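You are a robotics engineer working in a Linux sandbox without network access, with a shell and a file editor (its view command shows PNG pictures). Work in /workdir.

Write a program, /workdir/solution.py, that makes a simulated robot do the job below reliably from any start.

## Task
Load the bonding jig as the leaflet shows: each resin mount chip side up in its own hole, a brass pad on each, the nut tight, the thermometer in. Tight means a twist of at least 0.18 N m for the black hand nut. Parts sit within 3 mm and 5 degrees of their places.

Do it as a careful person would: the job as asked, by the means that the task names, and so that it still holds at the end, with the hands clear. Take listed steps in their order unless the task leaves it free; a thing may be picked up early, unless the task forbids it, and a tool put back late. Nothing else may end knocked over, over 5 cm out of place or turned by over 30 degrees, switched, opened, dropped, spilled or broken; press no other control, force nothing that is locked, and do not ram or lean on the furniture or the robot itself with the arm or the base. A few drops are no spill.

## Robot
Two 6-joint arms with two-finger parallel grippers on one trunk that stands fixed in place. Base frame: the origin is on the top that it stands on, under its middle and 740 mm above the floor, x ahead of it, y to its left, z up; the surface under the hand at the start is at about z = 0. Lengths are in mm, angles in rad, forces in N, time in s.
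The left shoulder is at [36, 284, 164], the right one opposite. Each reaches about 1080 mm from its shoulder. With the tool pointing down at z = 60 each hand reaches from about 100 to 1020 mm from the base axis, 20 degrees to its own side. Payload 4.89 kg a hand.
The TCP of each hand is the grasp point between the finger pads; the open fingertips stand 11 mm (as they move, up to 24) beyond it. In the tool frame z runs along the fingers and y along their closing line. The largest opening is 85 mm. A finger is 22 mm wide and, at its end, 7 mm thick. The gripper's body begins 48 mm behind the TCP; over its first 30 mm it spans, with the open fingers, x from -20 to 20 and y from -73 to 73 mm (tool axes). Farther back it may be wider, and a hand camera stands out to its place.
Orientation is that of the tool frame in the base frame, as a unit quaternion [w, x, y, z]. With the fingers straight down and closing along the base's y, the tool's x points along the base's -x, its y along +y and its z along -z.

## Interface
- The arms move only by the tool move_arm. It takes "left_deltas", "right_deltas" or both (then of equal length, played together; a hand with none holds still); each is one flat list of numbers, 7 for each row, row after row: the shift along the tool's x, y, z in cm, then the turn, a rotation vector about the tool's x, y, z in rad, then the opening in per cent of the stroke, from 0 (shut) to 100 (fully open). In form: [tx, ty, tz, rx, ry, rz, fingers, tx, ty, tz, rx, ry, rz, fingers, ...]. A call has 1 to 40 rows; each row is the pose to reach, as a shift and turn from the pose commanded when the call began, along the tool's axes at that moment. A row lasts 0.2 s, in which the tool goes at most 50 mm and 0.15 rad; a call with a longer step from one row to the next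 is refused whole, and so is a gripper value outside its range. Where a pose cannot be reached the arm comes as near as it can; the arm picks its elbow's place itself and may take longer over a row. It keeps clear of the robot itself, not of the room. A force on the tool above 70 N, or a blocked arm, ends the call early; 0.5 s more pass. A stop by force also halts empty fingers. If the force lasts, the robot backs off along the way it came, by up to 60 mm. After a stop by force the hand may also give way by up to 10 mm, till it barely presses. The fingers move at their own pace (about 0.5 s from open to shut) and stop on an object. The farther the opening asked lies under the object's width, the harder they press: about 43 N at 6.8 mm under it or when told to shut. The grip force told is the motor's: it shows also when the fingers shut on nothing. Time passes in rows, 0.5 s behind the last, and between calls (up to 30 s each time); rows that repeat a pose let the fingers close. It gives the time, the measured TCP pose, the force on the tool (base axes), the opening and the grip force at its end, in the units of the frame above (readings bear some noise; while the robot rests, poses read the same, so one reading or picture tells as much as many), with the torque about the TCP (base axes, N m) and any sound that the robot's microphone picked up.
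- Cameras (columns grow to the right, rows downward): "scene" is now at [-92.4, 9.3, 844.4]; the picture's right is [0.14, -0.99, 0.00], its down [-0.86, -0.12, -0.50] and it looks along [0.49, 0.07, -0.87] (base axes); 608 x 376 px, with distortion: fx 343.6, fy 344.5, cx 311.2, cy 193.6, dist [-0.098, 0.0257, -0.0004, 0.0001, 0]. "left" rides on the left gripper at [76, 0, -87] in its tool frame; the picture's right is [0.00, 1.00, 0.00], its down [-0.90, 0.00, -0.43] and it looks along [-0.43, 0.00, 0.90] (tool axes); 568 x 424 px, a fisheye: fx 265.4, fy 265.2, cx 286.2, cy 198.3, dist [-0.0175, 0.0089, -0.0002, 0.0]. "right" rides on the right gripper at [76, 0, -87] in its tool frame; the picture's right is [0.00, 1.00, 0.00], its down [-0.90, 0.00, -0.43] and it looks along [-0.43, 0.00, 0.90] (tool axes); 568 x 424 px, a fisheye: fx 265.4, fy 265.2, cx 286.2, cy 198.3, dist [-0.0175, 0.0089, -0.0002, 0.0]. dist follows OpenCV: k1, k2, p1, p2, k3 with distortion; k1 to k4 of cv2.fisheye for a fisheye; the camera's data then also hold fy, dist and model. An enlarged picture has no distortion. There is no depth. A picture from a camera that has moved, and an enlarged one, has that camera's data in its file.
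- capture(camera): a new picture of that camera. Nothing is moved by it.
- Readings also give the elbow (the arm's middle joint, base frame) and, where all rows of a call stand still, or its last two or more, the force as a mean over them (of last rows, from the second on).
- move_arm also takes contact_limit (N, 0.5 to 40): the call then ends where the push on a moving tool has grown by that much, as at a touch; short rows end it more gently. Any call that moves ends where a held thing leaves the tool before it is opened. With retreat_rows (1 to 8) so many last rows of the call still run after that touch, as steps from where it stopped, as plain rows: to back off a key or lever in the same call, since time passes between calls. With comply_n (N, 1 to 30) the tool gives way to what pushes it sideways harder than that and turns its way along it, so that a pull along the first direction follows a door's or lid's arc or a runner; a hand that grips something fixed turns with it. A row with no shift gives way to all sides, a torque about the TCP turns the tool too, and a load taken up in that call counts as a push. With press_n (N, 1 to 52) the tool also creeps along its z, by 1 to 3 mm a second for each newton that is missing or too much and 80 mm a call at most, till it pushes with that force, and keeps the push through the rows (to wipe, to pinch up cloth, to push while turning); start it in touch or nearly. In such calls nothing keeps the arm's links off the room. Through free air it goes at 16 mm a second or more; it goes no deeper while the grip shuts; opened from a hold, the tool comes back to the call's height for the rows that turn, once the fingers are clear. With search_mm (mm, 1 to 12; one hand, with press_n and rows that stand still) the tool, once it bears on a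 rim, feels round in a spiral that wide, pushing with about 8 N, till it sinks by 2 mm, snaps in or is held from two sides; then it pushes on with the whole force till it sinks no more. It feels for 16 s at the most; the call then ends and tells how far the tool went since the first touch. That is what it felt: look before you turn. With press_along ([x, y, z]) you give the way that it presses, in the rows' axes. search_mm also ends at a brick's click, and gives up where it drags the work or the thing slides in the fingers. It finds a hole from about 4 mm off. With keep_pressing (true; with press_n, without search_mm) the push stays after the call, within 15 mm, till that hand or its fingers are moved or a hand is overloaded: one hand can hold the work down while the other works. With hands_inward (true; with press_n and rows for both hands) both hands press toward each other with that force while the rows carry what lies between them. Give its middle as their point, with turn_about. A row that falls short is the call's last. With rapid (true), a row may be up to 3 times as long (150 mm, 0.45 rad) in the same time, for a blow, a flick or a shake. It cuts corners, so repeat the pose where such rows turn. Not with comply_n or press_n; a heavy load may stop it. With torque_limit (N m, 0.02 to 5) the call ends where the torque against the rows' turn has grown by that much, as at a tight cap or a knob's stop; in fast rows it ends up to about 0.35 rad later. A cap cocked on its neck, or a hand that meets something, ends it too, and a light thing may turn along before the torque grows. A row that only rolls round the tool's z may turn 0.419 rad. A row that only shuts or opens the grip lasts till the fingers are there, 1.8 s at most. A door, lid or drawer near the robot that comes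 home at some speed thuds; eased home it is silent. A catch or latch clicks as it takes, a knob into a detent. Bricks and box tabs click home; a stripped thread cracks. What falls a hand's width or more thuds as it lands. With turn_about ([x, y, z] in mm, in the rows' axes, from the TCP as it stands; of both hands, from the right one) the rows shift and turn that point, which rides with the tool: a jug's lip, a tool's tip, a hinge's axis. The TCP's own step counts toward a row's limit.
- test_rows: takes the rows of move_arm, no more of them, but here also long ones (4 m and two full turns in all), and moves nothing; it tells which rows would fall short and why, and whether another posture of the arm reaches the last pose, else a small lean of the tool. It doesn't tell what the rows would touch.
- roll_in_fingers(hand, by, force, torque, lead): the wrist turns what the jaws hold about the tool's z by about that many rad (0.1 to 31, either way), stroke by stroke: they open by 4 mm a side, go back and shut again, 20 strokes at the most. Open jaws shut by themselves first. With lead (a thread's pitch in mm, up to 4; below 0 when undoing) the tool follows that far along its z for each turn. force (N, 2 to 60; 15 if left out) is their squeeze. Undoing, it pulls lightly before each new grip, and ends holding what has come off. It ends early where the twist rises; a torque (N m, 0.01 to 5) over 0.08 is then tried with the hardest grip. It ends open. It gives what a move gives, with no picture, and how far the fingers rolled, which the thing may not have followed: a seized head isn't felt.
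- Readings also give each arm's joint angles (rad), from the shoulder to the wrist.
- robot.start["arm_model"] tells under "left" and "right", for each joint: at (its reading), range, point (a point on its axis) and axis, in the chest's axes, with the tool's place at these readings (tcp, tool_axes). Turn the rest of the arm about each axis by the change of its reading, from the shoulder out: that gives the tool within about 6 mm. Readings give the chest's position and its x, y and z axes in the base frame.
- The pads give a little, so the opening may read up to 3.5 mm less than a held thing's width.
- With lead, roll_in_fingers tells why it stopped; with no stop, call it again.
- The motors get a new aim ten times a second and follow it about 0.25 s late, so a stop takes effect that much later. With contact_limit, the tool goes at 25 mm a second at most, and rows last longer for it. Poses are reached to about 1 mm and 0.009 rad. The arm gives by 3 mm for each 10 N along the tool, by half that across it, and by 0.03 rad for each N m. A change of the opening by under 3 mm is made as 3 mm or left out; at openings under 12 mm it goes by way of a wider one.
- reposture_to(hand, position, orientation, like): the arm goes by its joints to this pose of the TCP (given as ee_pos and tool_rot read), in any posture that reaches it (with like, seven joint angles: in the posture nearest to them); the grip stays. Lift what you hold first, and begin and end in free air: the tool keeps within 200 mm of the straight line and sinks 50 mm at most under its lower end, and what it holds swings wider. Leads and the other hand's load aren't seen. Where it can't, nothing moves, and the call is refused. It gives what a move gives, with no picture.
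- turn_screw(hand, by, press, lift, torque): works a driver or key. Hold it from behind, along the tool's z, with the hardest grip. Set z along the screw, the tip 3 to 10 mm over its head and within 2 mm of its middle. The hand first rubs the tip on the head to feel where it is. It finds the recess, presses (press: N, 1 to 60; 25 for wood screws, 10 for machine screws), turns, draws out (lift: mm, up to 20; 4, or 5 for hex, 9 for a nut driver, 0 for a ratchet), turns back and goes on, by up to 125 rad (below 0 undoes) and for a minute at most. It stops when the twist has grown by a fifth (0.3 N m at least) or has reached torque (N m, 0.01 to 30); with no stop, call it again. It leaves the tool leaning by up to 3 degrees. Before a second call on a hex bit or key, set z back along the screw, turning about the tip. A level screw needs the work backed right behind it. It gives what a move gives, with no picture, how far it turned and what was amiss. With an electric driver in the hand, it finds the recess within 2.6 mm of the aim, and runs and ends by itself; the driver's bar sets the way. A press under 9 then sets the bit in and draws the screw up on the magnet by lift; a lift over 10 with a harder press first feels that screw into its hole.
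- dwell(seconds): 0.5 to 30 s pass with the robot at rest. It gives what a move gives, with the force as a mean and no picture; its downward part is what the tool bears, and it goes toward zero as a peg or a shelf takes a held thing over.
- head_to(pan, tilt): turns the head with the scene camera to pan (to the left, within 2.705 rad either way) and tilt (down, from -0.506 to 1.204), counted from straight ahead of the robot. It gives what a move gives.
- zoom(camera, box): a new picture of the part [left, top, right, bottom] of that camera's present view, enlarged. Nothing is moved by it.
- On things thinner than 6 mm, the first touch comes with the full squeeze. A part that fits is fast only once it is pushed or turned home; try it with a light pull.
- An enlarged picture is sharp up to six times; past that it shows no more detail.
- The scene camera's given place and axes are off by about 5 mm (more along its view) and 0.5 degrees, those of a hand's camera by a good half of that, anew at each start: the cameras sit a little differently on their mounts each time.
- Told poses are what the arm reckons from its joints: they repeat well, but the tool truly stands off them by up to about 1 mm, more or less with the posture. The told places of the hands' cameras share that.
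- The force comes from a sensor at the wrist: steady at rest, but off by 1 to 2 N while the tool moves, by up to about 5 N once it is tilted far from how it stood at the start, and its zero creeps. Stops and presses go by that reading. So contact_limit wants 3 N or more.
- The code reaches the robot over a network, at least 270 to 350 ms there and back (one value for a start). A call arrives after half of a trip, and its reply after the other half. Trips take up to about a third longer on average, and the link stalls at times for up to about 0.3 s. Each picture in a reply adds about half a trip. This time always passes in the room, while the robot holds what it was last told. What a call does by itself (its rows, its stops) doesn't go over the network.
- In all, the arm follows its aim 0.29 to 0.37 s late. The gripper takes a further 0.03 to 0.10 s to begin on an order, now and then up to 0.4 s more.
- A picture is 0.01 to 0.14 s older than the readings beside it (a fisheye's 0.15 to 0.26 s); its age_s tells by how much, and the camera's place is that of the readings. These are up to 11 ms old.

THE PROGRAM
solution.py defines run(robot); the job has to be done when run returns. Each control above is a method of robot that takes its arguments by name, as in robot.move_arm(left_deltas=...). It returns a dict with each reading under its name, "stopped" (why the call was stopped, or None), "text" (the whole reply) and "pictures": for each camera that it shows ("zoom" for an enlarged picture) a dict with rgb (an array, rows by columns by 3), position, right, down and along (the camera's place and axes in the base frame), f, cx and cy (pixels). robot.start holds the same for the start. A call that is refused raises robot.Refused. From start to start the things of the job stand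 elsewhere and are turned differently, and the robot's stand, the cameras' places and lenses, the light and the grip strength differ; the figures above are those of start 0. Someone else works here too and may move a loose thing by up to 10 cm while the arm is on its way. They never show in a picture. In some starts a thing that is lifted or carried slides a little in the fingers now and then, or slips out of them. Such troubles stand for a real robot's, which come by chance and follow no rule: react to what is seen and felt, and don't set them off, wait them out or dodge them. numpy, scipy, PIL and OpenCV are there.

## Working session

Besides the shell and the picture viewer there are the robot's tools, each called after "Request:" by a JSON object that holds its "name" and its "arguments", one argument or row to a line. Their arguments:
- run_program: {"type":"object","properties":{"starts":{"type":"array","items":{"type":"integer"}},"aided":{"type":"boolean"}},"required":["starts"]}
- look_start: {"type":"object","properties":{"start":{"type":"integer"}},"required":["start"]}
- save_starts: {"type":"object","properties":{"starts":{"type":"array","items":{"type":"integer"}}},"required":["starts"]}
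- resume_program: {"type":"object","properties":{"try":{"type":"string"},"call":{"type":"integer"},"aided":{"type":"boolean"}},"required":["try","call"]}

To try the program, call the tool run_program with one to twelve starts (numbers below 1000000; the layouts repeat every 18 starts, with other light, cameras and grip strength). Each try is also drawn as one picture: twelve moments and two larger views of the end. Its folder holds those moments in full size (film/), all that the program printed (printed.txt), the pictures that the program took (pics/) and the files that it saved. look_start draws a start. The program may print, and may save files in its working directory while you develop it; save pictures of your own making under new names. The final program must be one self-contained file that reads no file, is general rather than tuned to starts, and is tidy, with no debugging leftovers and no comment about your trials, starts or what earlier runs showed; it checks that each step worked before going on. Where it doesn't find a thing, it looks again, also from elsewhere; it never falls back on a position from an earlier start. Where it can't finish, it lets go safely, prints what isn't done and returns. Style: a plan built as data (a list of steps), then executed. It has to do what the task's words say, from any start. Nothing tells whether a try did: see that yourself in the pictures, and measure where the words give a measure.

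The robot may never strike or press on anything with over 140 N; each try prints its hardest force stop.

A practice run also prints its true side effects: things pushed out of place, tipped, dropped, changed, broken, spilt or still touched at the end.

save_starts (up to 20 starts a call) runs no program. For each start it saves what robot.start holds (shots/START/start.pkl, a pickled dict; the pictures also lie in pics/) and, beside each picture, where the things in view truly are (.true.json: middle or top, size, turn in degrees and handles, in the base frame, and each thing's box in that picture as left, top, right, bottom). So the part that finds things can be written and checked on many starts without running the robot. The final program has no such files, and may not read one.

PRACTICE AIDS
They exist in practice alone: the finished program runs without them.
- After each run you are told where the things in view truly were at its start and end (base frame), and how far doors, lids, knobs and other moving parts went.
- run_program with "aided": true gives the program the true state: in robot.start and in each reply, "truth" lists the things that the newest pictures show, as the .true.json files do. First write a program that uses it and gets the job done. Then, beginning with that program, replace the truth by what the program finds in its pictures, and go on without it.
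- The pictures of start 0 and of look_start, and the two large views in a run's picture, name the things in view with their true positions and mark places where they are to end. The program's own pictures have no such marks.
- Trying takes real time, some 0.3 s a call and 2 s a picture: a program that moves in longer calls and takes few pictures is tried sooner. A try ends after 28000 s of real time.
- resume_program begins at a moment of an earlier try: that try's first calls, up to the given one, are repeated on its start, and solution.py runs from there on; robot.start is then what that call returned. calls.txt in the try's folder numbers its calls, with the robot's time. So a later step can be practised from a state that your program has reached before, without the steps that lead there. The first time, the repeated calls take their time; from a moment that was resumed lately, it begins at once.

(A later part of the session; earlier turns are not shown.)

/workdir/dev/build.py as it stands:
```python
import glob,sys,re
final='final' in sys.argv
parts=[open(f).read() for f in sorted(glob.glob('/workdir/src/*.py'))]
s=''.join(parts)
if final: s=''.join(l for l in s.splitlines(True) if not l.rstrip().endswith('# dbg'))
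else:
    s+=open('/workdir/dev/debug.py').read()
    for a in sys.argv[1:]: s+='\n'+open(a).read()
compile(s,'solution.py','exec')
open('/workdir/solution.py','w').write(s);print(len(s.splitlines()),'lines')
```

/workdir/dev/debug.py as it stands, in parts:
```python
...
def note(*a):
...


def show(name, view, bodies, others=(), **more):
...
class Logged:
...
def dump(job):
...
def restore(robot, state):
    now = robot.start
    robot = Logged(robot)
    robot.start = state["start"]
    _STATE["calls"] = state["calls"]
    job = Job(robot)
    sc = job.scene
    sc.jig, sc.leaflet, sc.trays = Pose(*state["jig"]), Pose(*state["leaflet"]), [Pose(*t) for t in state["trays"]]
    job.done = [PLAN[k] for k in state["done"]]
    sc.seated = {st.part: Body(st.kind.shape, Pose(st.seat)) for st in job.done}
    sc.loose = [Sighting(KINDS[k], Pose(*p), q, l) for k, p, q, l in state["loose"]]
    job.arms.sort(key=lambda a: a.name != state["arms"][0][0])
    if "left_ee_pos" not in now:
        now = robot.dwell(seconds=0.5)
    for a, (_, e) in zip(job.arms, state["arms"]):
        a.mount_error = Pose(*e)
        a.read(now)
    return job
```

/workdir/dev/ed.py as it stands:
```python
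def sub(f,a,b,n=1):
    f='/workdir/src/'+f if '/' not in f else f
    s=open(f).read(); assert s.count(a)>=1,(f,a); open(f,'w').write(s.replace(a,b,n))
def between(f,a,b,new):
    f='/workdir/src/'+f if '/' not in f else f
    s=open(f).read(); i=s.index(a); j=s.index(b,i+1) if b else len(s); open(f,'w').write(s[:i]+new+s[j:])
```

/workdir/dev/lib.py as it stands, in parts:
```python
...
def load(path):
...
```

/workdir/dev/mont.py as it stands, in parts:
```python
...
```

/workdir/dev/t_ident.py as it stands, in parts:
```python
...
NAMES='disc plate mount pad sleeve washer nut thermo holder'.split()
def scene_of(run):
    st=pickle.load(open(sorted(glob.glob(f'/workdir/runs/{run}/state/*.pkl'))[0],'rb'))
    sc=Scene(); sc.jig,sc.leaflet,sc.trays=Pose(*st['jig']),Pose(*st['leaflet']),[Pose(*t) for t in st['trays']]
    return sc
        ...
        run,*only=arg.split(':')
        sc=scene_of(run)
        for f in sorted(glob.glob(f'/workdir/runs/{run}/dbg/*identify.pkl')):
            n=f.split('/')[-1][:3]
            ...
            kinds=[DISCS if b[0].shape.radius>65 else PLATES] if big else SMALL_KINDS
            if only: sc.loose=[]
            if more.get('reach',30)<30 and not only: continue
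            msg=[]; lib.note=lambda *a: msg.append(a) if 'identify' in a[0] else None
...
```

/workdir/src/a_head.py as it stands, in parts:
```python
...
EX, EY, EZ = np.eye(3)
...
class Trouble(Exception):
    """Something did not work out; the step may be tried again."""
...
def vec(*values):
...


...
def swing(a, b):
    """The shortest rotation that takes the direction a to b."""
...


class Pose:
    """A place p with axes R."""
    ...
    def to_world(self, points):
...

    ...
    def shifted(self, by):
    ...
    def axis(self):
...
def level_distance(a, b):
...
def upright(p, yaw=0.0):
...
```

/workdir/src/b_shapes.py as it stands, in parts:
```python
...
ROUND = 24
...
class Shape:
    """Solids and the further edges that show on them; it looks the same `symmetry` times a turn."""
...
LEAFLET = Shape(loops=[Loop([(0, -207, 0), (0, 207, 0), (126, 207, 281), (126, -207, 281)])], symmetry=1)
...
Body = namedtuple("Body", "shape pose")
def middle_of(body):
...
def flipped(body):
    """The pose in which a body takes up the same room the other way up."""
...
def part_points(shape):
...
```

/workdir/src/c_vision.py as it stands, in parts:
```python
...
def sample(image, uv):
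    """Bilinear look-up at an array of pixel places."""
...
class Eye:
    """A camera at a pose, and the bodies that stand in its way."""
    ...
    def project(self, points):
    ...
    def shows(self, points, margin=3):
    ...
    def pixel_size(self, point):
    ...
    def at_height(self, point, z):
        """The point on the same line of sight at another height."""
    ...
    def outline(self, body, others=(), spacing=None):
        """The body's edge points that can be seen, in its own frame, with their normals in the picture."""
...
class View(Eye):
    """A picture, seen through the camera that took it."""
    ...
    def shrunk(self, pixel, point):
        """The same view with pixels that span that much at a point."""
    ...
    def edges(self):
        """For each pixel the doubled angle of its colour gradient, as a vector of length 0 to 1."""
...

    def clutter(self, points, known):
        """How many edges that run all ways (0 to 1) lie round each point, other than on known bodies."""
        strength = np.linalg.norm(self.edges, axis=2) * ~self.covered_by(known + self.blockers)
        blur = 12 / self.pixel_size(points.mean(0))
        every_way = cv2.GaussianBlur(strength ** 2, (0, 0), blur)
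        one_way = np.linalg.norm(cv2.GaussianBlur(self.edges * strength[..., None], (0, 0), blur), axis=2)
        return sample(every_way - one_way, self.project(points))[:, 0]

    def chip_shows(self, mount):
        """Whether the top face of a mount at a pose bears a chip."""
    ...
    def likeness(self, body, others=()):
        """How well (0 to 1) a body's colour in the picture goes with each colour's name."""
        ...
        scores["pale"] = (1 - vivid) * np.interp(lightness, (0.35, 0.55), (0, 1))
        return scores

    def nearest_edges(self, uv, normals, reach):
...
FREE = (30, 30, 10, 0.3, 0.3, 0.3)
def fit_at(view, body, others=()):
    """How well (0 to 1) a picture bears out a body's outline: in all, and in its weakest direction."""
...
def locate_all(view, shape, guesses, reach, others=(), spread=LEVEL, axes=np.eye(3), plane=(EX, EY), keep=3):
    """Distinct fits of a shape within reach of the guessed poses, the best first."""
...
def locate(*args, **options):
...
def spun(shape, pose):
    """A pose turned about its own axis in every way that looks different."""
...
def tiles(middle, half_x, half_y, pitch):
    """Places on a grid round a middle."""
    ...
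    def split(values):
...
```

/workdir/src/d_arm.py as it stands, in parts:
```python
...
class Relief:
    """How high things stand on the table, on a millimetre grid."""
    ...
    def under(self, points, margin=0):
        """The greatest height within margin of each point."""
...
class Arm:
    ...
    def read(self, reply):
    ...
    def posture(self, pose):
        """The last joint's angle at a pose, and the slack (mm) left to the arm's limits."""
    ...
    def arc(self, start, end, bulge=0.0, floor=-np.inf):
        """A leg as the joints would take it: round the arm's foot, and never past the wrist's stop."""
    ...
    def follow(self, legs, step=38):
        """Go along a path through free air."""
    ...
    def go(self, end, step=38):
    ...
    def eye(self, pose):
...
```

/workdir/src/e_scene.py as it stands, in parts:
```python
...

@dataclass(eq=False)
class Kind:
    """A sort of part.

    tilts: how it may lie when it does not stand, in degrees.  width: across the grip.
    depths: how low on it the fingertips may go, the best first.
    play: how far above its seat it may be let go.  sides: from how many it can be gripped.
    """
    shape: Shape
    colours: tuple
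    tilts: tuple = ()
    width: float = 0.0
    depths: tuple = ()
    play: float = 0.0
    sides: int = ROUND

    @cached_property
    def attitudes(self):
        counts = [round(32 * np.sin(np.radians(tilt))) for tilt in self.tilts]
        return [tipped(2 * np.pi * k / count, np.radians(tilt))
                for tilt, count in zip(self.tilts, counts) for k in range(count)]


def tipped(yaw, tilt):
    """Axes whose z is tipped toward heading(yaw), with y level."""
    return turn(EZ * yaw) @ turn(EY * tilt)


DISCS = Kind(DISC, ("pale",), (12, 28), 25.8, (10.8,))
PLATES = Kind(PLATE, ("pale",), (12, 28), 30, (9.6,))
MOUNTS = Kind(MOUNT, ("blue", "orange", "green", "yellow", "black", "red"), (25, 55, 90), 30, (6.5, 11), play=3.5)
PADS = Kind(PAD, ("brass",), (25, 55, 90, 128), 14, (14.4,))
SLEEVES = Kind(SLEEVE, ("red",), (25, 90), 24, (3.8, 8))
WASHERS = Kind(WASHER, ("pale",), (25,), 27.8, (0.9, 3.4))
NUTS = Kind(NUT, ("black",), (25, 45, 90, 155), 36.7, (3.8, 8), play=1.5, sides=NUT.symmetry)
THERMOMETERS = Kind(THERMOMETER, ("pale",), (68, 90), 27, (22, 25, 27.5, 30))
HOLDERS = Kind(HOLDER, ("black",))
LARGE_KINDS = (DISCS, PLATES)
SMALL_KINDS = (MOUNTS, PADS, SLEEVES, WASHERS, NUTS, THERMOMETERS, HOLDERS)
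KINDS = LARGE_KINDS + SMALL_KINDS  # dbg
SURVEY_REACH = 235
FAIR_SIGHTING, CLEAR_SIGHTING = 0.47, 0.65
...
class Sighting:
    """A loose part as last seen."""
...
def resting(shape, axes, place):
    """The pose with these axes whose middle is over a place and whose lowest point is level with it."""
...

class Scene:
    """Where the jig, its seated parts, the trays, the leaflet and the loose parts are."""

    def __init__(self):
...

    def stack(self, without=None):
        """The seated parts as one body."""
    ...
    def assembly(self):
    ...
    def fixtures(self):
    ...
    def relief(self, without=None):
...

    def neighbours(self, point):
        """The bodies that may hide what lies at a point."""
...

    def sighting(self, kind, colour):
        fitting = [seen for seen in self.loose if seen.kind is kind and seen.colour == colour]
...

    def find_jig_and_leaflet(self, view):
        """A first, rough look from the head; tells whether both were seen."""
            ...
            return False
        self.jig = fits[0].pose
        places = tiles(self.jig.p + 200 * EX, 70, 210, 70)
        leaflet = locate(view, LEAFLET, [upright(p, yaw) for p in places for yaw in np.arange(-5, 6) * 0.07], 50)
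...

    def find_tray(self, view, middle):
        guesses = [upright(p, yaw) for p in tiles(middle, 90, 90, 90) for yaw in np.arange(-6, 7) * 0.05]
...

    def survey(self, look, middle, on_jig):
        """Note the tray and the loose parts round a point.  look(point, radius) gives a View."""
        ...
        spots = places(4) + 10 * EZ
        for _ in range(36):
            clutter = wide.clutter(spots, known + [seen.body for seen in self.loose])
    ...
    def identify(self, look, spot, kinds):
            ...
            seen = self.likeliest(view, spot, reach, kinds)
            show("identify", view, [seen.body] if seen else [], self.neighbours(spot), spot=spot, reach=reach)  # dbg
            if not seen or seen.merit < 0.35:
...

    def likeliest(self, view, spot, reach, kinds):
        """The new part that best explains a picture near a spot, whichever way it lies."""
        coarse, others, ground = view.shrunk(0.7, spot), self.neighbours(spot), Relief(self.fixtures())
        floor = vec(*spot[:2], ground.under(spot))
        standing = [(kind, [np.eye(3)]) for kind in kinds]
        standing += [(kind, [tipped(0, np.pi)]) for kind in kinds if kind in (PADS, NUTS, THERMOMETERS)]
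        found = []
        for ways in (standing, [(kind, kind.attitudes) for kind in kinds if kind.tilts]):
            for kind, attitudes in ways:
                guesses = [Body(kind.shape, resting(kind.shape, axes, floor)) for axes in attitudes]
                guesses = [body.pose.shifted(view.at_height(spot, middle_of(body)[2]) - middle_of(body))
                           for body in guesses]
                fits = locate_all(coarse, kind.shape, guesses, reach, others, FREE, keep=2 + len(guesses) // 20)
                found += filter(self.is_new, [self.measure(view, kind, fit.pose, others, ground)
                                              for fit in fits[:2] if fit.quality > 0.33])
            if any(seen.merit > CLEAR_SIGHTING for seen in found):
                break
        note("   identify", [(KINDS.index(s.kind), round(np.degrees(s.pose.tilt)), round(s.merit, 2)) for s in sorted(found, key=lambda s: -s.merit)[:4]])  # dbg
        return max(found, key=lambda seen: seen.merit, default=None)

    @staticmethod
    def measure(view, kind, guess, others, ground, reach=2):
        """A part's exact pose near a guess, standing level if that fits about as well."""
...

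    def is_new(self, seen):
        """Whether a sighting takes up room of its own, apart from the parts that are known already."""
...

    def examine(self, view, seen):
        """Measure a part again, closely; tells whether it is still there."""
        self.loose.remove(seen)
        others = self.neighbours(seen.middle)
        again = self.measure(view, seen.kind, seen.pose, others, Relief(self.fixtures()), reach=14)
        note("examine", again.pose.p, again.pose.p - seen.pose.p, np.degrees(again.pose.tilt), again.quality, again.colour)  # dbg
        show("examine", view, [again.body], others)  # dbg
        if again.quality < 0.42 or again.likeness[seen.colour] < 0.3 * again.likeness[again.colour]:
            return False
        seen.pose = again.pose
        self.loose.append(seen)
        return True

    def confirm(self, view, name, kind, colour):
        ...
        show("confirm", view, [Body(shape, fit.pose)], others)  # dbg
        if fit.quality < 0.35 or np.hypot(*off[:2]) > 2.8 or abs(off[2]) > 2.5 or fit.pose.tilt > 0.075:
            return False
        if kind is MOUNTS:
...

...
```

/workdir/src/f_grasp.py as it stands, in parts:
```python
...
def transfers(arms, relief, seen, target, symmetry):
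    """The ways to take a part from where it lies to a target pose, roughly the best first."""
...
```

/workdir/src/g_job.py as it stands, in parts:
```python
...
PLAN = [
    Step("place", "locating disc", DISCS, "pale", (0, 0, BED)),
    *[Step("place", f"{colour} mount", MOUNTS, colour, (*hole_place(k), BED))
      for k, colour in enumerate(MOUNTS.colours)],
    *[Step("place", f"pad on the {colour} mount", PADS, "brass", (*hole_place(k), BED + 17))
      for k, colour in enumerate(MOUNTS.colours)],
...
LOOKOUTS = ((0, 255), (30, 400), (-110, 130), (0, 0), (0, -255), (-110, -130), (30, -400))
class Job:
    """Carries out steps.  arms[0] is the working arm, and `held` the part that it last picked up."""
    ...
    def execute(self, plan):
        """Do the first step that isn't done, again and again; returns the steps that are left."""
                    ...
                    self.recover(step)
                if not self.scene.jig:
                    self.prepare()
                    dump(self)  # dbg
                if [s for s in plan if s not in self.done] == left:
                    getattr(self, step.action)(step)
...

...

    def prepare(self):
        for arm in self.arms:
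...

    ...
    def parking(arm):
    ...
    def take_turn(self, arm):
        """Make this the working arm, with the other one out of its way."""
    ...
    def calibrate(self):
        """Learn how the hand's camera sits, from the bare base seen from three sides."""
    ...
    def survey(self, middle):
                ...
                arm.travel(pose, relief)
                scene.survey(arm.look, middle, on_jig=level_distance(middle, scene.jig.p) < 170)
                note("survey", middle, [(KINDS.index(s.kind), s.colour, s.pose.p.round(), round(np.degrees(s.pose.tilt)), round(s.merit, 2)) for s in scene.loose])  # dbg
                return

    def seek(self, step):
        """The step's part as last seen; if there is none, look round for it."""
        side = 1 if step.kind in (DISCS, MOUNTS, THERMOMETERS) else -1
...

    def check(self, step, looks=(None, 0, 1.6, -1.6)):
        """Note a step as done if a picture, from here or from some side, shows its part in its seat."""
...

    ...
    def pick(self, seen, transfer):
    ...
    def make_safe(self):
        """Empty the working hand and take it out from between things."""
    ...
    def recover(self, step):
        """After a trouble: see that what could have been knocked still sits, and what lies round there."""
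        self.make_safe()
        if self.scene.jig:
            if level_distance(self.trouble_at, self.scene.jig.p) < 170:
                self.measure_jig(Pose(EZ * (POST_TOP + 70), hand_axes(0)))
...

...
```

View /tmp/m.png

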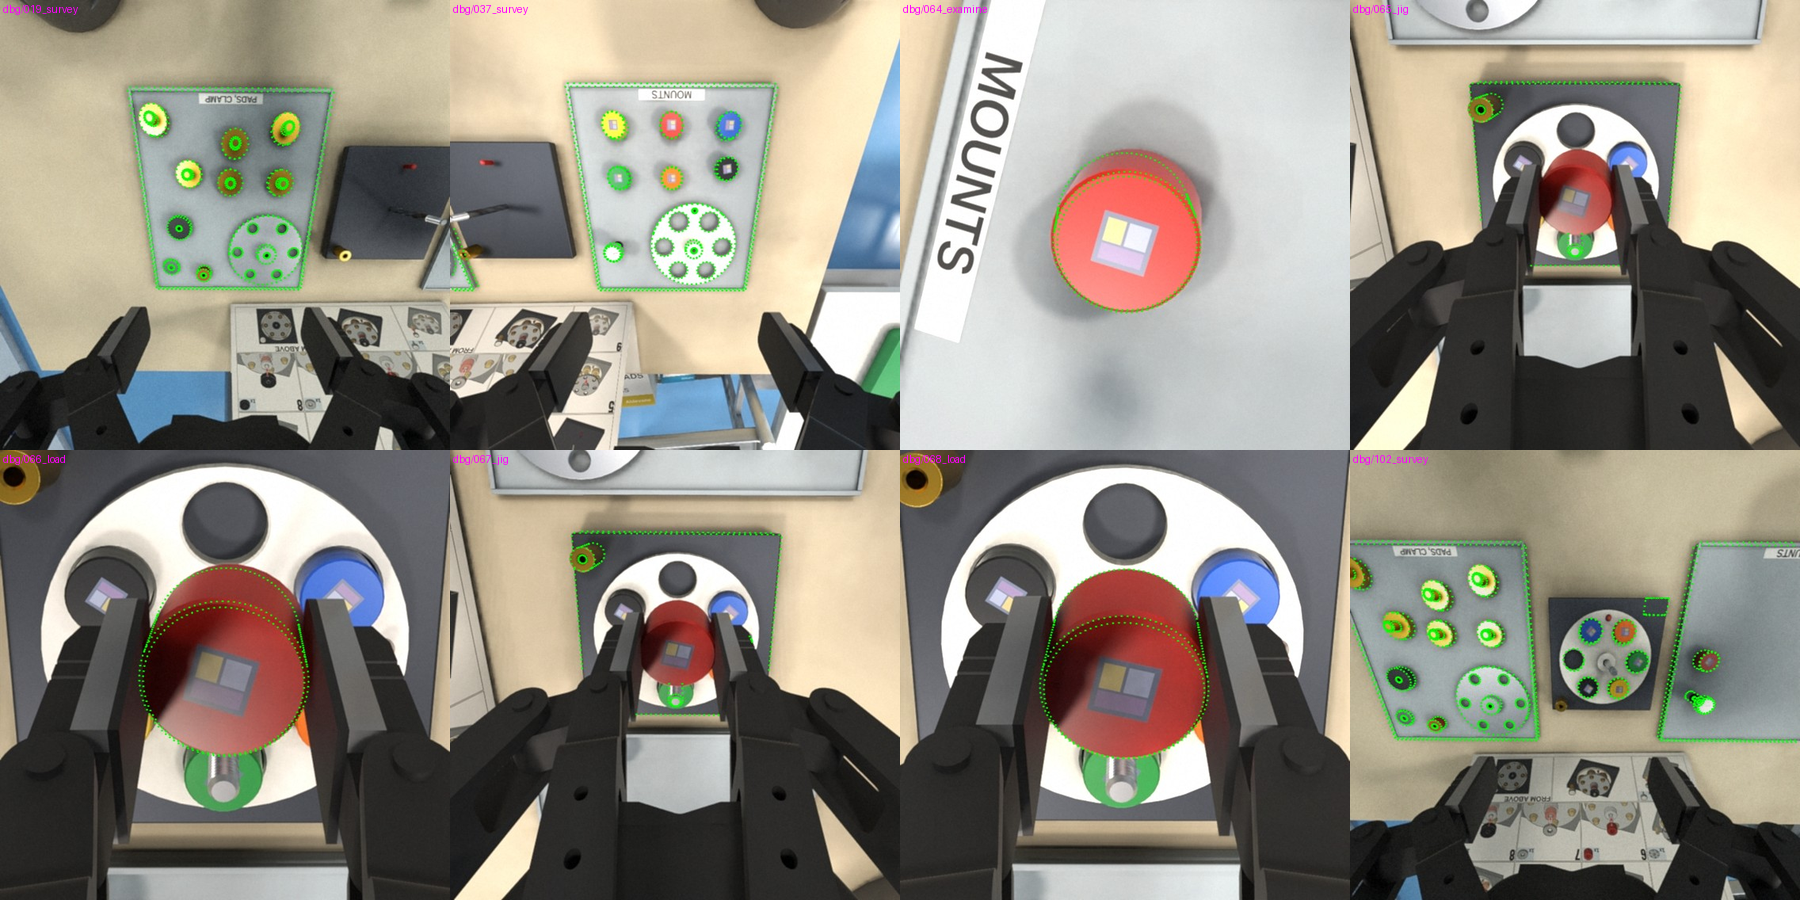

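```bash
cd /workdir; python - <<'E'
import sys; sys.path.insert(0,'dev')
from ed import *
sub('c_vision.py','''    def clutter(self''','''    def traced(self, bodies):
        """The pixels in which the edges of some bodies show, give or take a millimetre."""
        mask = np.zeros(self.rgb.shape[:2], np.float32)
        for body in bodies:
            pixel = self.pixel_size(body.pose.p)
            local, normals = self.outline(body, spacing=3)
            uv, along = self.project(body.pose.to_world(local)), normals[:, ::-1] * (2 / pixel, -2 / pixel)
            cv2.polylines(mask, np.int32(np.stack([uv - along, uv + along], 1)), False, 1, int(2 / pixel) + 1)
        return mask

    def clutter(self''')
between('e_scene.py','    def likeliest(','    def is_new(','''    def likeliest(self, view, spot, reach, kinds):
        """The new part that best explains a picture near a spot, whichever way it lies."""
        coarse, site = view.shrunk(0.7, spot), self.site(view, spot)
        floor = vec(*spot[:2], site.ground.under(spot))
        standing = [(kind, [np.eye(3)]) for kind in kinds]
        standing += [(kind, [tipped(0, np.pi)]) for kind in kinds if kind in (PADS, NUTS, THERMOMETERS)]
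        found = []
        for ways in (standing, [(kind, kind.attitudes) for kind in kinds if kind.tilts]):
            for kind, attitudes in ways:
                guesses = [Body(kind.shape, resting(kind.shape, axes, floor)) for axes in attitudes]
                guesses = [body.pose.shifted(view.at_height(spot, middle_of(body)[2]) - middle_of(body))
                           for body in guesses]
                fits = locate_all(coarse, kind.shape, guesses, reach, site.others, FREE, keep=2 + len(guesses) // 20)
                found += filter(self.is_new, [site.measure(kind, fit.pose) for fit in fits[:2] if fit.quality > 0.33])
            if any(seen.merit > CLEAR_SIGHTING for seen in found):
                break
        note("   identify", [(KINDS.index(s.kind), round(np.degrees(s.pose.tilt)), round(s.merit, 2)) for s in sorted(found, key=lambda s: -s.merit)[:4]])  # dbg
        return max(found, key=lambda seen: seen.merit, default=None)

''')
between('e_scene.py','    def neighbours(','    def sighting(','''    def site(self, view, point):
        """A picture of the place round a point, with what is known to be there."""
        bodies = [seen.body for seen in self.loose] + [self.assembly()]
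        return Site(view, [body for body in bodies if level_distance(body.pose.p, point) < 70 + body.shape.radius],
                    Relief(self.fixtures() + [seen.body for seen in self.loose if seen.kind in LARGE_KINDS]),
                    view.traced([self.assembly()]))

''')
sub('e_scene.py','''class Scene:
''','''@dataclass
class Site:
    """A picture, the bodies that may hide a part in it, what a part may rest on, and the jig's own edges."""
    view: View
    others: list
    ground: Relief
    known_edges: np.ndarray

    def levelled(self, shape, fit):
        """The fit of a part that stands square on the ground, if that is about as good as a free one."""
        view, pose = self.view, fit.pose
        points = pose.to_world(part_points(shape))
        floor = np.median(self.ground.under(points))
        level = resting(shape, swing(pose.axis, EZ * np.sign(pose.axis[2])) @ pose.R, vec(*pose.p[:2], floor))
        top, level_top = (p.to_world(EZ * shape.height * (p.axis[2] > 0)) for p in (pose, level))
        if abs(pose.axis[2]) < 0.9 or abs(top[2] - level_top[2]) > 14:
            return None
        level = locate(view, shape, [level.shifted(view.at_height(top, level_top[2]) - level_top)], 3, self.others)
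        flat = self.ground.under(points, 3).max() == self.ground.under(points).min()
        return level if level.quality > fit.quality - (0.3 if flat else 0.08) else None

    def credit(self, shape, fit):
        """A fit's quality, less what speaks against it: little in sight, a missing hole, the jig's own edges."""
        view, body = self.view, Body(shape, fit.pose)
        in_sight = fit.count / len(Eye(view.lens, view.camera).outline(body)[0])
        in_sight *= view.shows(fit.pose.to_world(part_points(shape))).mean()
        holes = fit_at(view, Body(Shape(rings=shape.rings), fit.pose), [*self.others, body])
        borrowed = sample(self.known_edges, view.project(fit.pose.to_world(view.outline(body, self.others)[0]))).mean()
        shares = np.minimum((0.4 + in_sight, 0.55 + holes.quality if holes.count else 1, 1.35 - borrowed), 1)
        return min(fit.quality, fit.weakest + 0.15) * shares.prod()

    def measure(self, kind, guess, reach=2):
        """A part's exact pose near a guess."""
        view, shape = self.view, kind.shape
        free = locate(view, shape, spun(shape, guess), reach, self.others, FREE)
        if not free.count:
            return Sighting(kind, guess, 0.0, dict.fromkeys(kind.colours, 0.0))
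        fit = self.levelled(shape, free) or free
        pose, quality = fit.pose, self.credit(shape, fit)
        if fit is free:
            points = pose.to_world(part_points(shape))
            sunk = np.percentile(self.ground.under(points) - points[:, 2], 98)
            quality -= 0.012 * max(0, abs(sunk) - 6)
            if abs(sunk) < 6:
                pose = Pose(view.at_height(pose.p, pose.p[2] + sunk), pose.R)
        if kind is MOUNTS:
            if pose.axis @ (view.camera.p - middle_of(Body(shape, pose))) < 0:
                pose = flipped(Body(shape, pose))
            pose = pose if view.chip_shows(pose) else flipped(Body(shape, pose))
        elif kind in (SLEEVES, WASHERS) and pose.tilt > np.pi / 2:
            pose = flipped(Body(shape, pose))
        if shape.symmetry == ROUND and 0.3 < pose.tilt < 2.8:
            pose = Pose(pose.p, tipped(np.arctan2(pose.axis[1], pose.axis[0]), pose.tilt))
        return Sighting(kind, pose, quality, view.likeness(Body(shape, fit.pose), self.others))


class Scene:
''')
sub('e_scene.py',"""        others = self.neighbours(seen.middle)
        again = self.measure(view, seen.kind, seen.pose, others, Relief(self.fixtures()), reach=14)
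""","""        again = self.site(view, seen.middle).measure(seen.kind, seen.pose, reach=14)
""")
sub('e_scene.py','show("examine", view, [again.body], others)','show("examine", view, [again.body], guess=(seen.pose.p, seen.pose.R))')
sub('e_scene.py','[seen.body] if seen else [], self.neighbours(spot), spot','[seen.body] if seen else [], spot')
sub('e_scene.py',"for _ in range(36):","for _ in range(48 if on_jig else 32):")
sub('e_scene.py','''    def examine(self''','''    def keep_likeliest(self, counts):
        """Forget the poorest sightings of a kind of which more were seen than there are."""
        ranked = sorted(self.loose, key=lambda seen: -seen.merit)
        self.loose = [seen for kind, count in counts.items() for seen in [s for s in ranked if s.kind is kind][:count]]

    def examine(self''')
sub('g_job.py',"""on_jig=level_distance(middle, scene.jig.p) < 170)
""","""on_jig=level_distance(middle, scene.jig.p) < 170)
                to_place = [step.kind for step in PLAN if step.action == "place" and step not in self.done]
                scene.keep_likeliest(Counter(to_place + [HOLDERS]))
""")
E
python - <<'E'
s=open('/workdir/dev/t_ident.py').read()
s=s.replace("""    st=pickle.load(open(sorted(glob.glob(f'/workdir/runs/{run}/state/*.pkl'))[0],'rb'))
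""","""    sts=[pickle.load(open(f,'rb')) for f in glob.glob(f'/workdir/runs/{run}/state/*.pkl')]; sts.sort(key=lambda s:s['calls'])
    st=([s for s in sts if s['calls']<=call] or sts[:1])[-1]
""").replace("def scene_of(run):","def scene_of(run,call=0):").replace("    return sc\n","    sc.seated={PLAN[k].part:Body(PLAN[k].kind.shape,Pose(PLAN[k].seat)) for k in st['done']}\n    return sc\n")
s=s.replace("        sc=scene_of(run)\n","        sc=scene_of(run); calls={l.split()[4][4:7]:int(l.split()[0]) for l in open(f'/workdir/runs/{run}/log.txt') if ' pic ' in l}\n        if only and '-' in only[0]: a,b=only[0].split('-'); only=[','.join('%03d'%k for k in range(int(a),int(b)+1))]; sc=scene_of(run,calls[a])\n")
s=s.replace("            if only: sc.loose=[]\n","").replace("if more.get('reach',30)<30 and not only: continue","if more.get('reach',30)<30: continue")
open('/workdir/dev/t_ident.py','w').write(s)
E
python dev/t_ident.py 014_start6:070-101 > /tmp/o.txt;  grep -v ' + ' /tmp/o.txt | cut -c6- | awk '{print $2,$5}' | paste - - - - - - ; echo; grep ' + ' /tmp/o.txt | awk '{print $2,$5}' | grep -E '0\.[4-9].$' | paste - - - - - -;  python dev/t_ident.py 014_start6:020-036 013_start9 013_start13 > /tmp/o.txt;  grep -v ' + ' /tmp/o.txt | cut -c6- | awk '{print $2,$5}' | paste - - - - - - ; echo; grep ' + ' /tmp/o.txt | awk '{print $2,$5}' | grep -E '0\.[4-9].$' | paste - - - - - -
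```

```text
070 plate/0/0.70	071 pad/0/0.72	074 pad/0/0.79	075 pad/0/0.73	076 pad/0/0.71	084 thermo/0/0.62
087 mount/0/0.72	090 mount/180/0.48	100 holder/0/0.50			

072 holder/13/0.41	092 mount/94/0.43				
021 disc/0/0.73	022 mount/0/0.70	023 mount/0/0.76	024 mount/0/0.93	025 mount/0/0.90	026 mount/0/0.70
027 mount/0/0.78	028 thermo/0/0.77	003 plate/0/0.71	004 pad/0/0.82	005 pad/0/0.81	006 pad/0/0.81
007 pad/0/0.72	008 pad/0/0.78	009 sleeve/0/0.92	010 pad/0/0.81	011 nut/0/0.82	013 washer/0/0.77
020 disc/0/0.86	021 mount/0/0.74	022 mount/0/0.80	023 mount/0/0.89	024 mount/0/0.81	025 mount/0/0.92
026 holder/0/0.82	027 mount/0/0.84	028 thermo/90/0.56	003 plate/0/0.75	004 pad/0/0.80	005 pad/0/0.89
006 pad/0/0.87	007 pad/0/0.79	008 pad/0/0.70	009 pad/0/0.67	010 nut/0/0.83	011 washer/0/0.75
014 sleeve/0/0.85	025 disc/0/0.84	026 mount/0/0.72	027 mount/0/0.69	028 mount/0/0.91	029 mount/0/0.80
030 mount/0/0.89	031 mount/0/0.80	032 holder/0/0.80	033 thermo/0/0.57		

038 thermo/5/0.43					
```

```bash
cd /workdir; python - <<'E'
import sys; sys.path.insert(0,'dev')
from ed import *
between('g_job.py','@dataclass(eq=False)\nclass Step','    Step("place", "locating disc"','''@dataclass(eq=False)
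class Step:
    """What to do (a method of Job) with which part, and where it is then, in the jig's frame."""
    action: str
    part: str
    kind: Kind = None
    colour: str = None
    seat: tuple = None
    hand: str = None

    def __str__(self):
        return f"{self.action} the {self.part}"


PLAN = [
    Step("find", "jig"),
    Step("prepare", "right hand", hand="right"),
    Step("prepare", "left hand", hand="left"),
''')
sub('g_job.py',"""                if not self.scene.jig:
                    self.prepare()
                    dump(self)  # dbg
""","")
between('g_job.py','    def prepare(self):','    @staticmethod\n    def parking','''    def find(self, step):
        """Lift both hands out of the view, and find the jig from the head."""
        for arm in self.arms:
            arm.go(Pose((*arm.pose.p[:2], max(arm.pose.p[2], 420)), arm.pose.R))
        for arm in self.arms:
            arm.follow([arm.arc(arm.pose, self.parking(arm))])
        for look in (None, (0, 1.05), (0.4, 1.0), (-0.4, 1.0)):
            if look:
                self.robot.head_to(pan=look[0], tilt=look[1])
            if self.scene.find_jig_and_leaflet(View(self.robot.capture(camera="scene")["pictures"]["scene"])):
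                return self.done.append(step)
        raise Trouble("the jig and its leaflet were not seen")

    def prepare(self, step):
        """Calibrate a hand's camera, and note what lies on its side."""
        self.take_turn(next(arm for arm in self.arms if arm.name == step.hand))
        self.calibrate()
        self.survey(self.scene.jig.p + self.arm.side * 255 * EY)
        self.done.append(step)

''')
sub('g_job.py',"""        self.make_safe()
        if self.scene.jig:
            if level""","""        self.make_safe()
        if step.kind:
            if level""")
between('e_scene.py','        self.jig = fits[0].pose\n','    def find_tray','''        places = tiles(fits[0].pose.p + 200 * EX, 70, 210, 70)
        leaflet = locate(view, LEAFLET, [upright(p, yaw) for p in places for yaw in np.arange(-5, 6) * 0.07], 50)
        note("scene", fits[0].pose.p, fits[0].quality, leaflet.pose.p, leaflet.pose.yaw, leaflet.quality)  # dbg
        if leaflet.quality > 0.3:
            self.jig, self.leaflet = fits[0].pose, leaflet.pose
        return leaflet.quality > 0.3

''')
between('g_job.py','''        """The step's part as last seen''','    def check(','''        """The step's part as last seen; if there is no sure sighting of it, look round for one."""
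        side = 1 if step.kind in (DISCS, MOUNTS, THERMOMETERS) else -1
        for lookout in (*LOOKOUTS, None):
            seen = self.scene.sighting(step.kind, step.colour)
            if seen and (seen.merit > 0.53 or not lookout):
                return seen
            if lookout:
                self.survey(self.scene.jig.p + vec(*lookout, 0) * (1, side, 1))
        raise Trouble("it was not found")

''')
sub('e_scene.py',"""        if fit.quality < 0.35 or np.hypot(*off[:2]) > 2.8 or abs(off[2]) > 2.5 or fit.pose.tilt > 0.075:
""","""        crooked = fit.pose.tilt > (0.13 if kind is WASHERS else 0.055)
        if fit.quality < 0.35 or np.hypot(*off[:2]) > 2.8 or abs(off[2]) > 2.5 or crooked:
""")
sub('e_scene.py',"        seen.pose = again.pose\n","        seen.pose, seen.quality = again.pose, max(seen.quality, again.quality)\n")
sub('/workdir/dev/debug.py',"for st in job.done}","for st in job.done if st.kind}")
sub('/workdir/dev/t_ident.py',"for k in st['done']}","for k in st['done'] if PLAN[k].kind}")
E
cat > dev/x_survey.py <<'E'
def run(robot):
    robot = Logged(robot)
    job = Job(robot)
    job.execute(PLAN[:3])
    print(len(job.scene.loose), Counter(KINDS.index(s.kind) for s in job.scene.loose).most_common())
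E
cat > dev/sum.py <<'E'
"""python dev/sum.py RUNPREFIX : one-screen summary of debug runs."""
import sys,glob,re,numpy as np
for run in sorted(r for a in sys.argv[1:] for r in glob.glob(f'/workdir/runs/{a}*')):
    L=open(run+'/log.txt').read().splitlines(); print('##',run.split('/')[-1],L[-1])
    step='';low={}
    nums=lambda s:[float(x) for x in re.findall(r'-?\d+\.?\d*',s)]
    def worst(k,v): low[k]=min(low.get(k,9),v)
    for l in L:
        w=l.split(); c=w[0]; t=' '.join(w[3:]); k=w[3]; n=nums(t)
        if k=='==': 
            if t==step: print(c,'again',t)
            step=t; continue
        say=False
        if k in('TROUBLE','SOUND','searched','unreachable') or k=='STOPPED' and 'twist' not in t: say=True
        if k=='load': worst(k,n[6]); say=np.linalg.norm(n[:3])>2.5 or np.linalg.norm(n[3:6])>3 or n[6]<.55
        if k=='examine': worst(k,n[7]); say=np.linalg.norm(n[3:6])>4 or n[6]>1 or n[7]<.58
        if k=='confirm': worst(k,n[4]); say=n[4]<.55 or np.hypot(*n[:2])>1.8 or abs(n[2])>1.5 or n[3]>2.5
        if k=='jig': worst(k,n[7]); say=n[7]<.6
        if k=='find_jig': say=n[4]<.55
        if k=='scene': say=n[3]<.55 or n[8]<.42
        if k=='chip': worst(k,n[0]/10) if n[0]>14 else None
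        if k=='transfer': say=n[0]>2.5 or n[1]>0
        if k=='survey':
            it=re.findall(r'\((\d) (\w+) \[(.*?)\] (\d+) ([\d.]+)\)',t); print(c,'survey',len(it),'parts;',' '.join(f'{a}{b}[{p}]/{ti}/{float(m):.2f}' for a,b,p,ti,m in it if int(ti)>2 or float(m)<.62))
        if say: print(c,step[13:30],'|',t[:130])
    print('lowest',{k:round(v,2) for k,v in low.items()})
E
python dev/sum.py 014_start2; python dev/build.py
```

```text
## 014_start2  376  855.0 1685 finished
5 locating disc | scene [347.75,27.98,0] 0.515 [533.05,7.32,0.00] -0.004 0.691
31 survey 10 parts; 
54 survey 18 parts; 
328 washer | confirm [-0.45,-0.53,0.69] 4.240 0.807 175
lowest {'chip': 1.67, 'examine': 0.74, 'jig': 0.71, 'load': 0.78, 'confirm': 0.76}
1780 lines
```

Request:
{"name": "run_program", "arguments": {
  "starts": [9,13]
}}

```text
start 9: the program ran to its end; ended at 1002 s after 434 calls; force stops 0; side effects: none; picture: runs/015_start9/film.png
truly, at the start (base frame, mm): bonding jig base middle [390.0, 120.0, 58.0], turned -90.0 degrees; white locating disc middle [455.0, 405.0, 21.0], turned -90.0 degrees; red resin mount middle [273.0, 351.0, 18.0], turned -97.0 degrees; black resin mount middle [350.0, 445.0, 18.0], turned -90.0 degrees; yellow resin mount middle [287.0, 295.0, 18.0], turned -90.0 degrees; green resin mount middle [350.0, 295.0, 18.0], turned -90.0 degrees; orange resin mount middle [350.0, 370.0, 18.0], turned -90.0 degrees; blue resin mount middle [277.0, 482.0, 18.0], turned 28.0 degrees; brass pressure pad middle [359.0, -59.0, 23.0], turned -91.0 degrees; brass pressure pad middle [359.0, -134.0, 23.0], turned -91.0 degrees; brass pressure pad middle [375.0, -246.0, 23.0], turned -53.0 degrees; brass pressure pad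 middle [291.0, -58.0, 23.0], turned -91.0 degrees; brass pressure pad middle [291.0, -133.0, 23.0], turned -91.0 degrees; brass pressure pad middle [290.0, -208.0, 23.0], turned -91.0 degrees; pressure plate middle [470.0, -73.0, 19.0], turned -91.0 degrees; red buffer sleeve middle [509.0, -180.0, 16.0], turned -91.0 degrees
truly, at the end (base frame, mm): bonding jig base middle [390.0, 120.0, 58.0], turned -90.0 degrees; white locating disc middle [389.0, 120.0, 34.0], turned -90.0 degrees; red resin mount middle [389.0, 72.0, 31.0], turned -108.0 degrees; black resin mount middle [431.0, 96.0, 31.0], turned -109.0 degrees; yellow resin mount middle [430.0, 143.0, 31.0], turned -92.0 degrees; green resin mount middle [390.0, 168.0, 31.0], turned -117.0 degrees; orange resin mount middle [347.0, 144.0, 31.0], turned -154.0 degrees; blue resin mount middle [347.0, 96.0, 31.0], turned 13.0 degrees; brass pressure pad middle [347.0, 96.0, 52.0], turned -90.0 degrees; brass pressure pad middle [389.0, 167.0, 52.0], turned -76.0 degrees; brass pressure pad middle [389.0, 72.0, 52.0], turned -24.0 degrees; brass pressure pad middle [348.0, 144.0, 52.0], turned -92.0 degrees; brass pressure pad middle [431.0, 143.0, 52.0], turned -90.0 degrees; brass pressure pad middle [430.0, 96.0, 52.0], turned -91.0 degrees; pressure plate middle [390.0, 119.0, 61.0], turned -90.0 degrees; red buffer sleeve middle [390.0, 119.0, 80.0], turned -92.0 degrees
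While trying to place the blue mount: it slipped out of the fingers
While trying to place the pad on the green mount: it slipped out of the fingers
The jig is loaded.

start 13: the program ran to its end; ended at 1408 s after 980 calls; force stops 0; side effects: none; picture: runs/015_start13/film.png
truly, at the start (base frame, mm): bonding jig base middle [340.0, 20.0, 58.0], turned -90.0 degrees; white locating disc middle [405.0, 305.0, 21.0], turned -90.0 degrees; red resin mount middle [237.0, 270.0, 18.0], turned -90.0 degrees; black resin mount middle [300.0, 345.0, 18.0], turned -90.0 degrees; yellow resin mount middle [237.0, 195.0, 18.0], turned -90.0 degrees; green resin mount middle [300.0, 195.0, 18.0], turned -90.0 degrees; orange resin mount middle [293.0, 278.0, 18.0], turned -85.0 degrees; blue resin mount middle [237.0, 345.0, 18.0], turned -90.0 degrees; brass pressure pad middle [311.0, -172.0, 23.0], turned -90.0 degrees; brass pressure pad middle [311.0, -247.0, 23.0], turned -90.0 degrees; brass pressure pad middle [311.0, -322.0, 23.0], turned -90.0 degrees; brass pressure pad middle [243.0, -172.0, 23.0], turned -90.0 degrees; brass pressure pad middle [243.0, -247.0, 23.0], turned -90.0 degrees; brass pressure pad middle [241.0, -307.0, 23.0], turned 13.0 degrees; pressure plate middle [422.0, -185.0, 19.0], turned -90.0 degrees; red buffer sleeve middle [361.0, -366.0, 16.0], turned 39.0 degrees
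truly, at the end (base frame, mm): bonding jig base middle [339.0, 19.0, 58.0], turned -90.0 degrees; white locating disc middle [339.0, 20.0, 34.0], turned -90.0 degrees; red resin mount middle [340.0, -28.0, 31.0], turned 178.0 degrees; black resin mount middle [381.0, -4.0, 31.0], turned -137.0 degrees; yellow resin mount middle [380.0, 43.0, 31.0], turned -90.0 degrees; green resin mount middle [339.0, 68.0, 31.0], turned -103.0 degrees; orange resin mount middle [297.0, 44.0, 31.0], turned -86.0 degrees; blue resin mount middle [297.0, -5.0, 31.0], turned -137.0 degrees; brass pressure pad middle [297.0, -4.0, 52.0], turned -89.0 degrees; brass pressure pad middle [339.0, 68.0, 52.0], turned -59.0 degrees; brass pressure pad middle [381.0, -4.0, 52.0], turned -90.0 degrees; brass pressure pad middle [297.0, 44.0, 52.0], turned -90.0 degrees; brass pressure pad middle [381.0, 44.0, 52.0], turned -90.0 degrees; brass pressure pad middle [340.0, -28.0, 52.0], turned 34.0 degrees; pressure plate middle [339.0, 19.0, 61.0], turned -150.0 degrees; red buffer sleeve middle [338.0, 19.0, 80.0], turned 53.0 degrees
While trying to place the thermometer: there is no way to take hold of it
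While trying to place the thermometer: there is no way to take hold of it
While trying to place the thermometer: there is no way to take hold of it
While trying to place the thermometer: there is no way to take hold of it
While trying to place the thermometer: there is no way to take hold of it
While trying to place the thermometer: there is no way to take hold of it
While trying to place the thermometer: there is no way to take hold of it
While trying to place the thermometer: there is no way to take hold of it
Not done: place the thermometer
```

```bash
cd /workdir; python dev/sum.py 015 | cut -c1-220 | uniq -f1 | head -70
```

```text
## 015_start13  980 1407.8 2732 finished
5 ig | scene [345.00,23.54,0] 0.470 [519.23,24.71,-0.00] 0.004 0.804
31 survey 10 parts; 
58 survey 19 parts; 7pale[180,333,0]/0/0.55
73 locating disc | STOPPED move_arm stopped in row 2 (left hand): it sank and bears again, or is held from two sides; the commanded pose is now the m
73 locating disc | searched [-1.76,-0.75,1.34] [-0.40,0.10,-0.80]
336 washer | confirm [0.51,0.04,-0.22] 2.973 0.849 173
365 thermometer | unreachable right 1.595
366 thermometer | unreachable right 1.613
367 thermometer | unreachable right 1.620
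368 thermometer | unreachable right 1.635
369 thermometer | unreachable right 1.659
370 thermometer | unreachable right 1.661
371 thermometer | unreachable right 1.692
372 thermometer | unreachable right 1.710
373 thermometer | unreachable right 1.716
374 thermometer | unreachable right 1.717
375 thermometer | unreachable right 1.759
376 thermometer | unreachable right 1.777
377 thermometer | unreachable right 1.806
378 thermometer | unreachable right 1.842
379 thermometer | unreachable right 1.849
380 thermometer | unreachable right 1.851
381 thermometer | unreachable right 1.857
382 thermometer | unreachable right 1.860
383 thermometer | unreachable right 1.868
384 thermometer | unreachable right 1.872
385 thermometer | unreachable right 1.875
386 thermometer | unreachable right 1.878
387 thermometer | unreachable right 1.880
388 thermometer | unreachable right 1.895
389 thermometer | unreachable right 1.901
390 thermometer | unreachable right 1.902
392 thermometer | unreachable right 1.905
393 thermometer | unreachable right 1.912
395 thermometer | unreachable right 1.971
396 thermometer | unreachable right 1.972
397 thermometer | unreachable right 1.979
398 thermometer | unreachable right 1.981
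399 thermometer | unreachable right 1.997
400 thermometer | unreachable right 2.002
401 thermometer | unreachable right 2.023
402 thermometer | unreachable right 2.055
403 thermometer | unreachable right 2.056
404 thermometer | unreachable right 2.097
405 thermometer | unreachable right 2.112
406 thermometer | unreachable right 2.143
407 thermometer | unreachable right 2.158
408 thermometer | unreachable right 2.164
410 thermometer | unreachable right 2.173
411 thermometer | unreachable right 2.180
412 thermometer | unreachable right 2.181
413 thermometer | unreachable right 2.183
414 thermometer | unreachable right 2.186
415 thermometer | unreachable right 2.188
416 thermometer | unreachable right 2.194
417 thermometer | unreachable right 2.200
418 thermometer | unreachable right 2.205
419 thermometer | unreachable right 2.206
420 thermometer | unreachable right 2.214
421 thermometer | unreachable right 2.217
422 thermometer | unreachable right 2.239
423 thermometer | unreachable right 2.240
424 thermometer | unreachable right 2.243
424 thermometer | TROUBLE there is no way to take hold of it [338.90,18.80,160.50]
424 again == place the thermometer
447 survey 1 parts; 
455 survey 2 parts; 7pale[181,333,0]/0/0.56
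457 thermometer | unreachable right 1.898
458 thermometer | unreachable right 1.915
```

```bash
cd /workdir; sed -i "s/if k in('TROUBLE','SOUND','searched','unreachable') or/if k=='unreachable': low['unreachable']=low.get('unreachable',0)+1\n        if k in('TROUBLE','SOUND','searched') or/" dev/sum.py; grep -B1 'unreachable' runs/015_start13/log.txt | grep -v unreach | cut -c18-260 | sed -n '1,3p;25,26p;40,41p'; python dev/sum.py 015_start9 | cut -c1-200; grep -E 'lowered|load |guide|jig \[' runs/015_start13/log.txt | head -4
```

```text
    right hand would fall short: row 10, 11, 12, 13, 14, 15, 16, 17, 18, 19 (row 10: the arm would meet the other arm; short by 26.0 mm and 0.017 rad; another posture of the arm reaches the last pose)
    right hand would fall short: row 10, 11, 12, 13, 14, 15, 16, 17, 18 (row 10: the arm would meet the other arm; short by 13.0 mm and 0.017 rad; another posture of the arm reaches the last pose)
    right hand would fall short: row 9, 10, 11, 12, 13, 14, 15, 16, 17, 18, 19 (row 9: the arm would meet the other arm; short by 5.0 mm and 0.0 rad; another posture of the arm reaches the last pose)
    right hand would fall short: row 10, 11, 12, 13, 14, 15, 16, 17, 18 (row 10: the arm would meet the other arm; short by 23.0 mm and 0.035 rad; another posture of the arm reaches the last pose)
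    right hand would fall short: row 10, 11, 12, 13, 14, 15, 16, 17, 18 (row 10: the arm would meet the other arm; short by 19.0 mm and 0.07 rad; another posture of the arm reaches the last pose)
    l short: row 10, 11, 12, 13, 14, 15, 16, 17, 18, 19, 20, 21, 22, 23, 24, 25 (row 10: the arm would meet the other arm; short by 19.0 mm and 0.105 rad; another posture of the arm reaches the last pose)
    , 12, 13, 14, 15, 16, 17, 18, 19, 20, 21, 22, 23, 24, 25, 26, 27, 28, 29, 30 (row 9: the arm would meet the other arm; short by 11.0 mm and 0.017 rad; another posture of the arm reaches the last pose)
## 015_start9  434 1001.7 1936 finished
29 survey 10 parts; 
54 survey 19 parts; 7pale[512,550,13]/90/0.56
80 blue mount | STOPPED move_arm stopped in row 12 (left hand): the held thing left the tool; the commanded pose is now the measured one
80 blue mount | SOUND {'heard': 'thud'}
80 blue mount | TROUBLE it slipped out of the fingers [324.40,440.40,160.20]
80 again == place the blue mount
104 survey 18 parts; 7pale[513,552,13]/90/0.75
249 pad on the green  | STOPPED move_arm stopped in row 5 (left hand): the held thing left the tool; the commanded pose is now the measured one
249 pad on the green  | TROUBLE it slipped out of the fingers [361.70,-130.20,125.50]
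249 again == place the pad on the green mount
266 survey 10 parts; 7pale[513,552,13]/90/0.75
277 pad on the green  | load [-0.46,-0.19,2.52] [0.26,0.96,-0.04] 0.836 233 13.700
416 thermometer | transfer left cost 4.129 rank 0 lean 0.763 0.800 roll (-1.772 111.866) (-0.452 192.362)
418 thermometer | examine [515.35,551.60,13.08] [1.95,-0.78,0.33] 90.077 0.873 pale
419 thermometer | transfer left cost 3.807 rank 0 lean 0.772 0.800 roll (-1.761 109.971) (-0.452 192.362)
427 thermometer | load [2.58,0.18,-1.82] [-0.04,-0.04,-0.16] 0.900 282 26.400
lowest {'chip': 1.45, 'examine': 0.73, 'jig': 0.72, 'load': 0.74, 'confirm': 0.77}
   7   18.8   22 find_jig [342.49,18.90,-2.89] -0.004 0.813
  34   85.7  124 find_jig [338.12,19.14,-3.14] -0.001 0.829
  68  154.5  238 jig [339.74,20.19,-0.04] -0.000 [-0.03,-1.02,0] 0.744 274
  69  154.5  240 load [0.66,0.49,-0.80] [-0.23,-0.51,-0.01] 0.873 226 26.000
```

```bash
cd /workdir; grep -E 'lowered|searched|confirm|transfer|examine|grip' runs/015_start13/log.txt | grep -v pic | head -7 | cut -c1-150; for r in 014_start2 014_start6 015_start9 015_start13; do grep -A1 ' chip ' runs/$r/log.txt | grep -B1 -E 'examine |transfer|lowered|==' | grep chip | awk '{print int($5)}' | sort -n | head -8 | tr '\n' ' '; echo; done; ls runs/015_start13/state | tail -2
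cat >> dev/lib.py <<'E'
class FakeRobot:
    Refused=KeyError
    def __init__(s,start): s.start=start
def job_at(path):
    st=pickle.load(open(path,'rb')); job=Job(FakeRobot(st['start'])); sc=job.scene
    sc.jig,sc.leaflet,sc.trays=Pose(*st['jig']),Pose(*st['leaflet']),[Pose(*t) for t in st['trays']]
    job.done=[PLAN[k] for k in st['done']]
    sc.seated={s.part:Body(s.kind.shape,Pose(s.seat)) for s in job.done if s.kind}
    sc.loose=[Sighting(KINDS[k],Pose(*p),q,l) for k,p,q,l in st['loose']]
    job.arms.sort(key=lambda a:a.name!=st['arms'][0][0])
    for a in job.arms: a.pose=job.parking(a)
    return job
E
cat > /tmp/t.py <<'E'
import sys; sys.path.insert(0,'/workdir/dev')
from lib import *
job=job_at(sorted(glob.glob('runs/015_start13/state/*'))[-1]); sc=job.scene; step=PLAN[-1]; seen=sc.sighting(step.kind,step.colour)
left=[a for a in job.arms if a.name=='left'][0]; print(left.foot,seen.pose.p)
for t in islice(transfers([left],sc.relief(seen),seen,sc.jig@Pose(step.seat),ROUND),4): print(t.cost,t.rank,np.pi-t.pick.tilt,t.pick.axis,left.posture(t.pick),left.posture(t.place))
E
python /tmp/t.py
```

```text
  59  105.5  213 transfer left cost 1.857 rank 0 lean 0.550 0.550 roll (0.126 192.147) (0.665 285.651)
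  61  141.6  218 examine [404.54,304.78,8.00] [-0.95,-0.11,0.00] 0.000 0.913 pale
  62  141.6  219 transfer left cost 1.820 rank 0 lean 0.550 0.550 roll (0.126 191.375) (0.665 285.651)
  66  150.3  229 grip 26.000 [0.47,0.32,0.14] [0.30,0.10,2.20]
  72  168.1  258 lowered True [-0.06,-0.35,1.64] [-0.50,0,-0.80] entry 95.040
  73  174.1  284 searched [-1.76,-0.75,1.34] [-0.40,0.10,-0.80]
  76  177.4  289 confirm [-1.38,-0.81,1.24] 0.502 0.810 275
41 51 61 65 65 72 77 82 
58 71 83 85 85 88 90 93 
31 39 47 49 63 65 67 67 
65 72 72 74 77 80 86 96 
20_353.pkl
21_364.pkl
[ 59.8 420.  164.2] [180.39 332.68   0.  ]
2.438309005333747 0 0.5500000000191494 [-0.26  0.46 -0.85] (np.float64(-0.6488937981801086), np.float64(17.982615974976767)) (np.float64(-0.24501219413973796), np.float64(187.74549447401927))
2.4802816422858953 0 0.5500000000155425 [-0.37  0.37 -0.85] (np.float64(-0.5088507243952302), np.float64(11.534537667887804)) (np.float64(-0.0622618289779484), np.float64(187.01382052501964))
2.5573330199606263 0 0.550000000021452 [-0.13  0.51 -0.85] (np.float64(-0.806500546809838), np.float64(22.440001461473457)) (np.float64(-0.436203632940323), np.float64(195.36859691031682))
2.612085135591562 0 0.550000000010876 [-0.45  0.27 -0.85] (np.float64(-0.3828364005521208), np.float64(2.747544435473756)) (np.float64(-0.0622618289779484), np.float64(187.01382052501964))
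```

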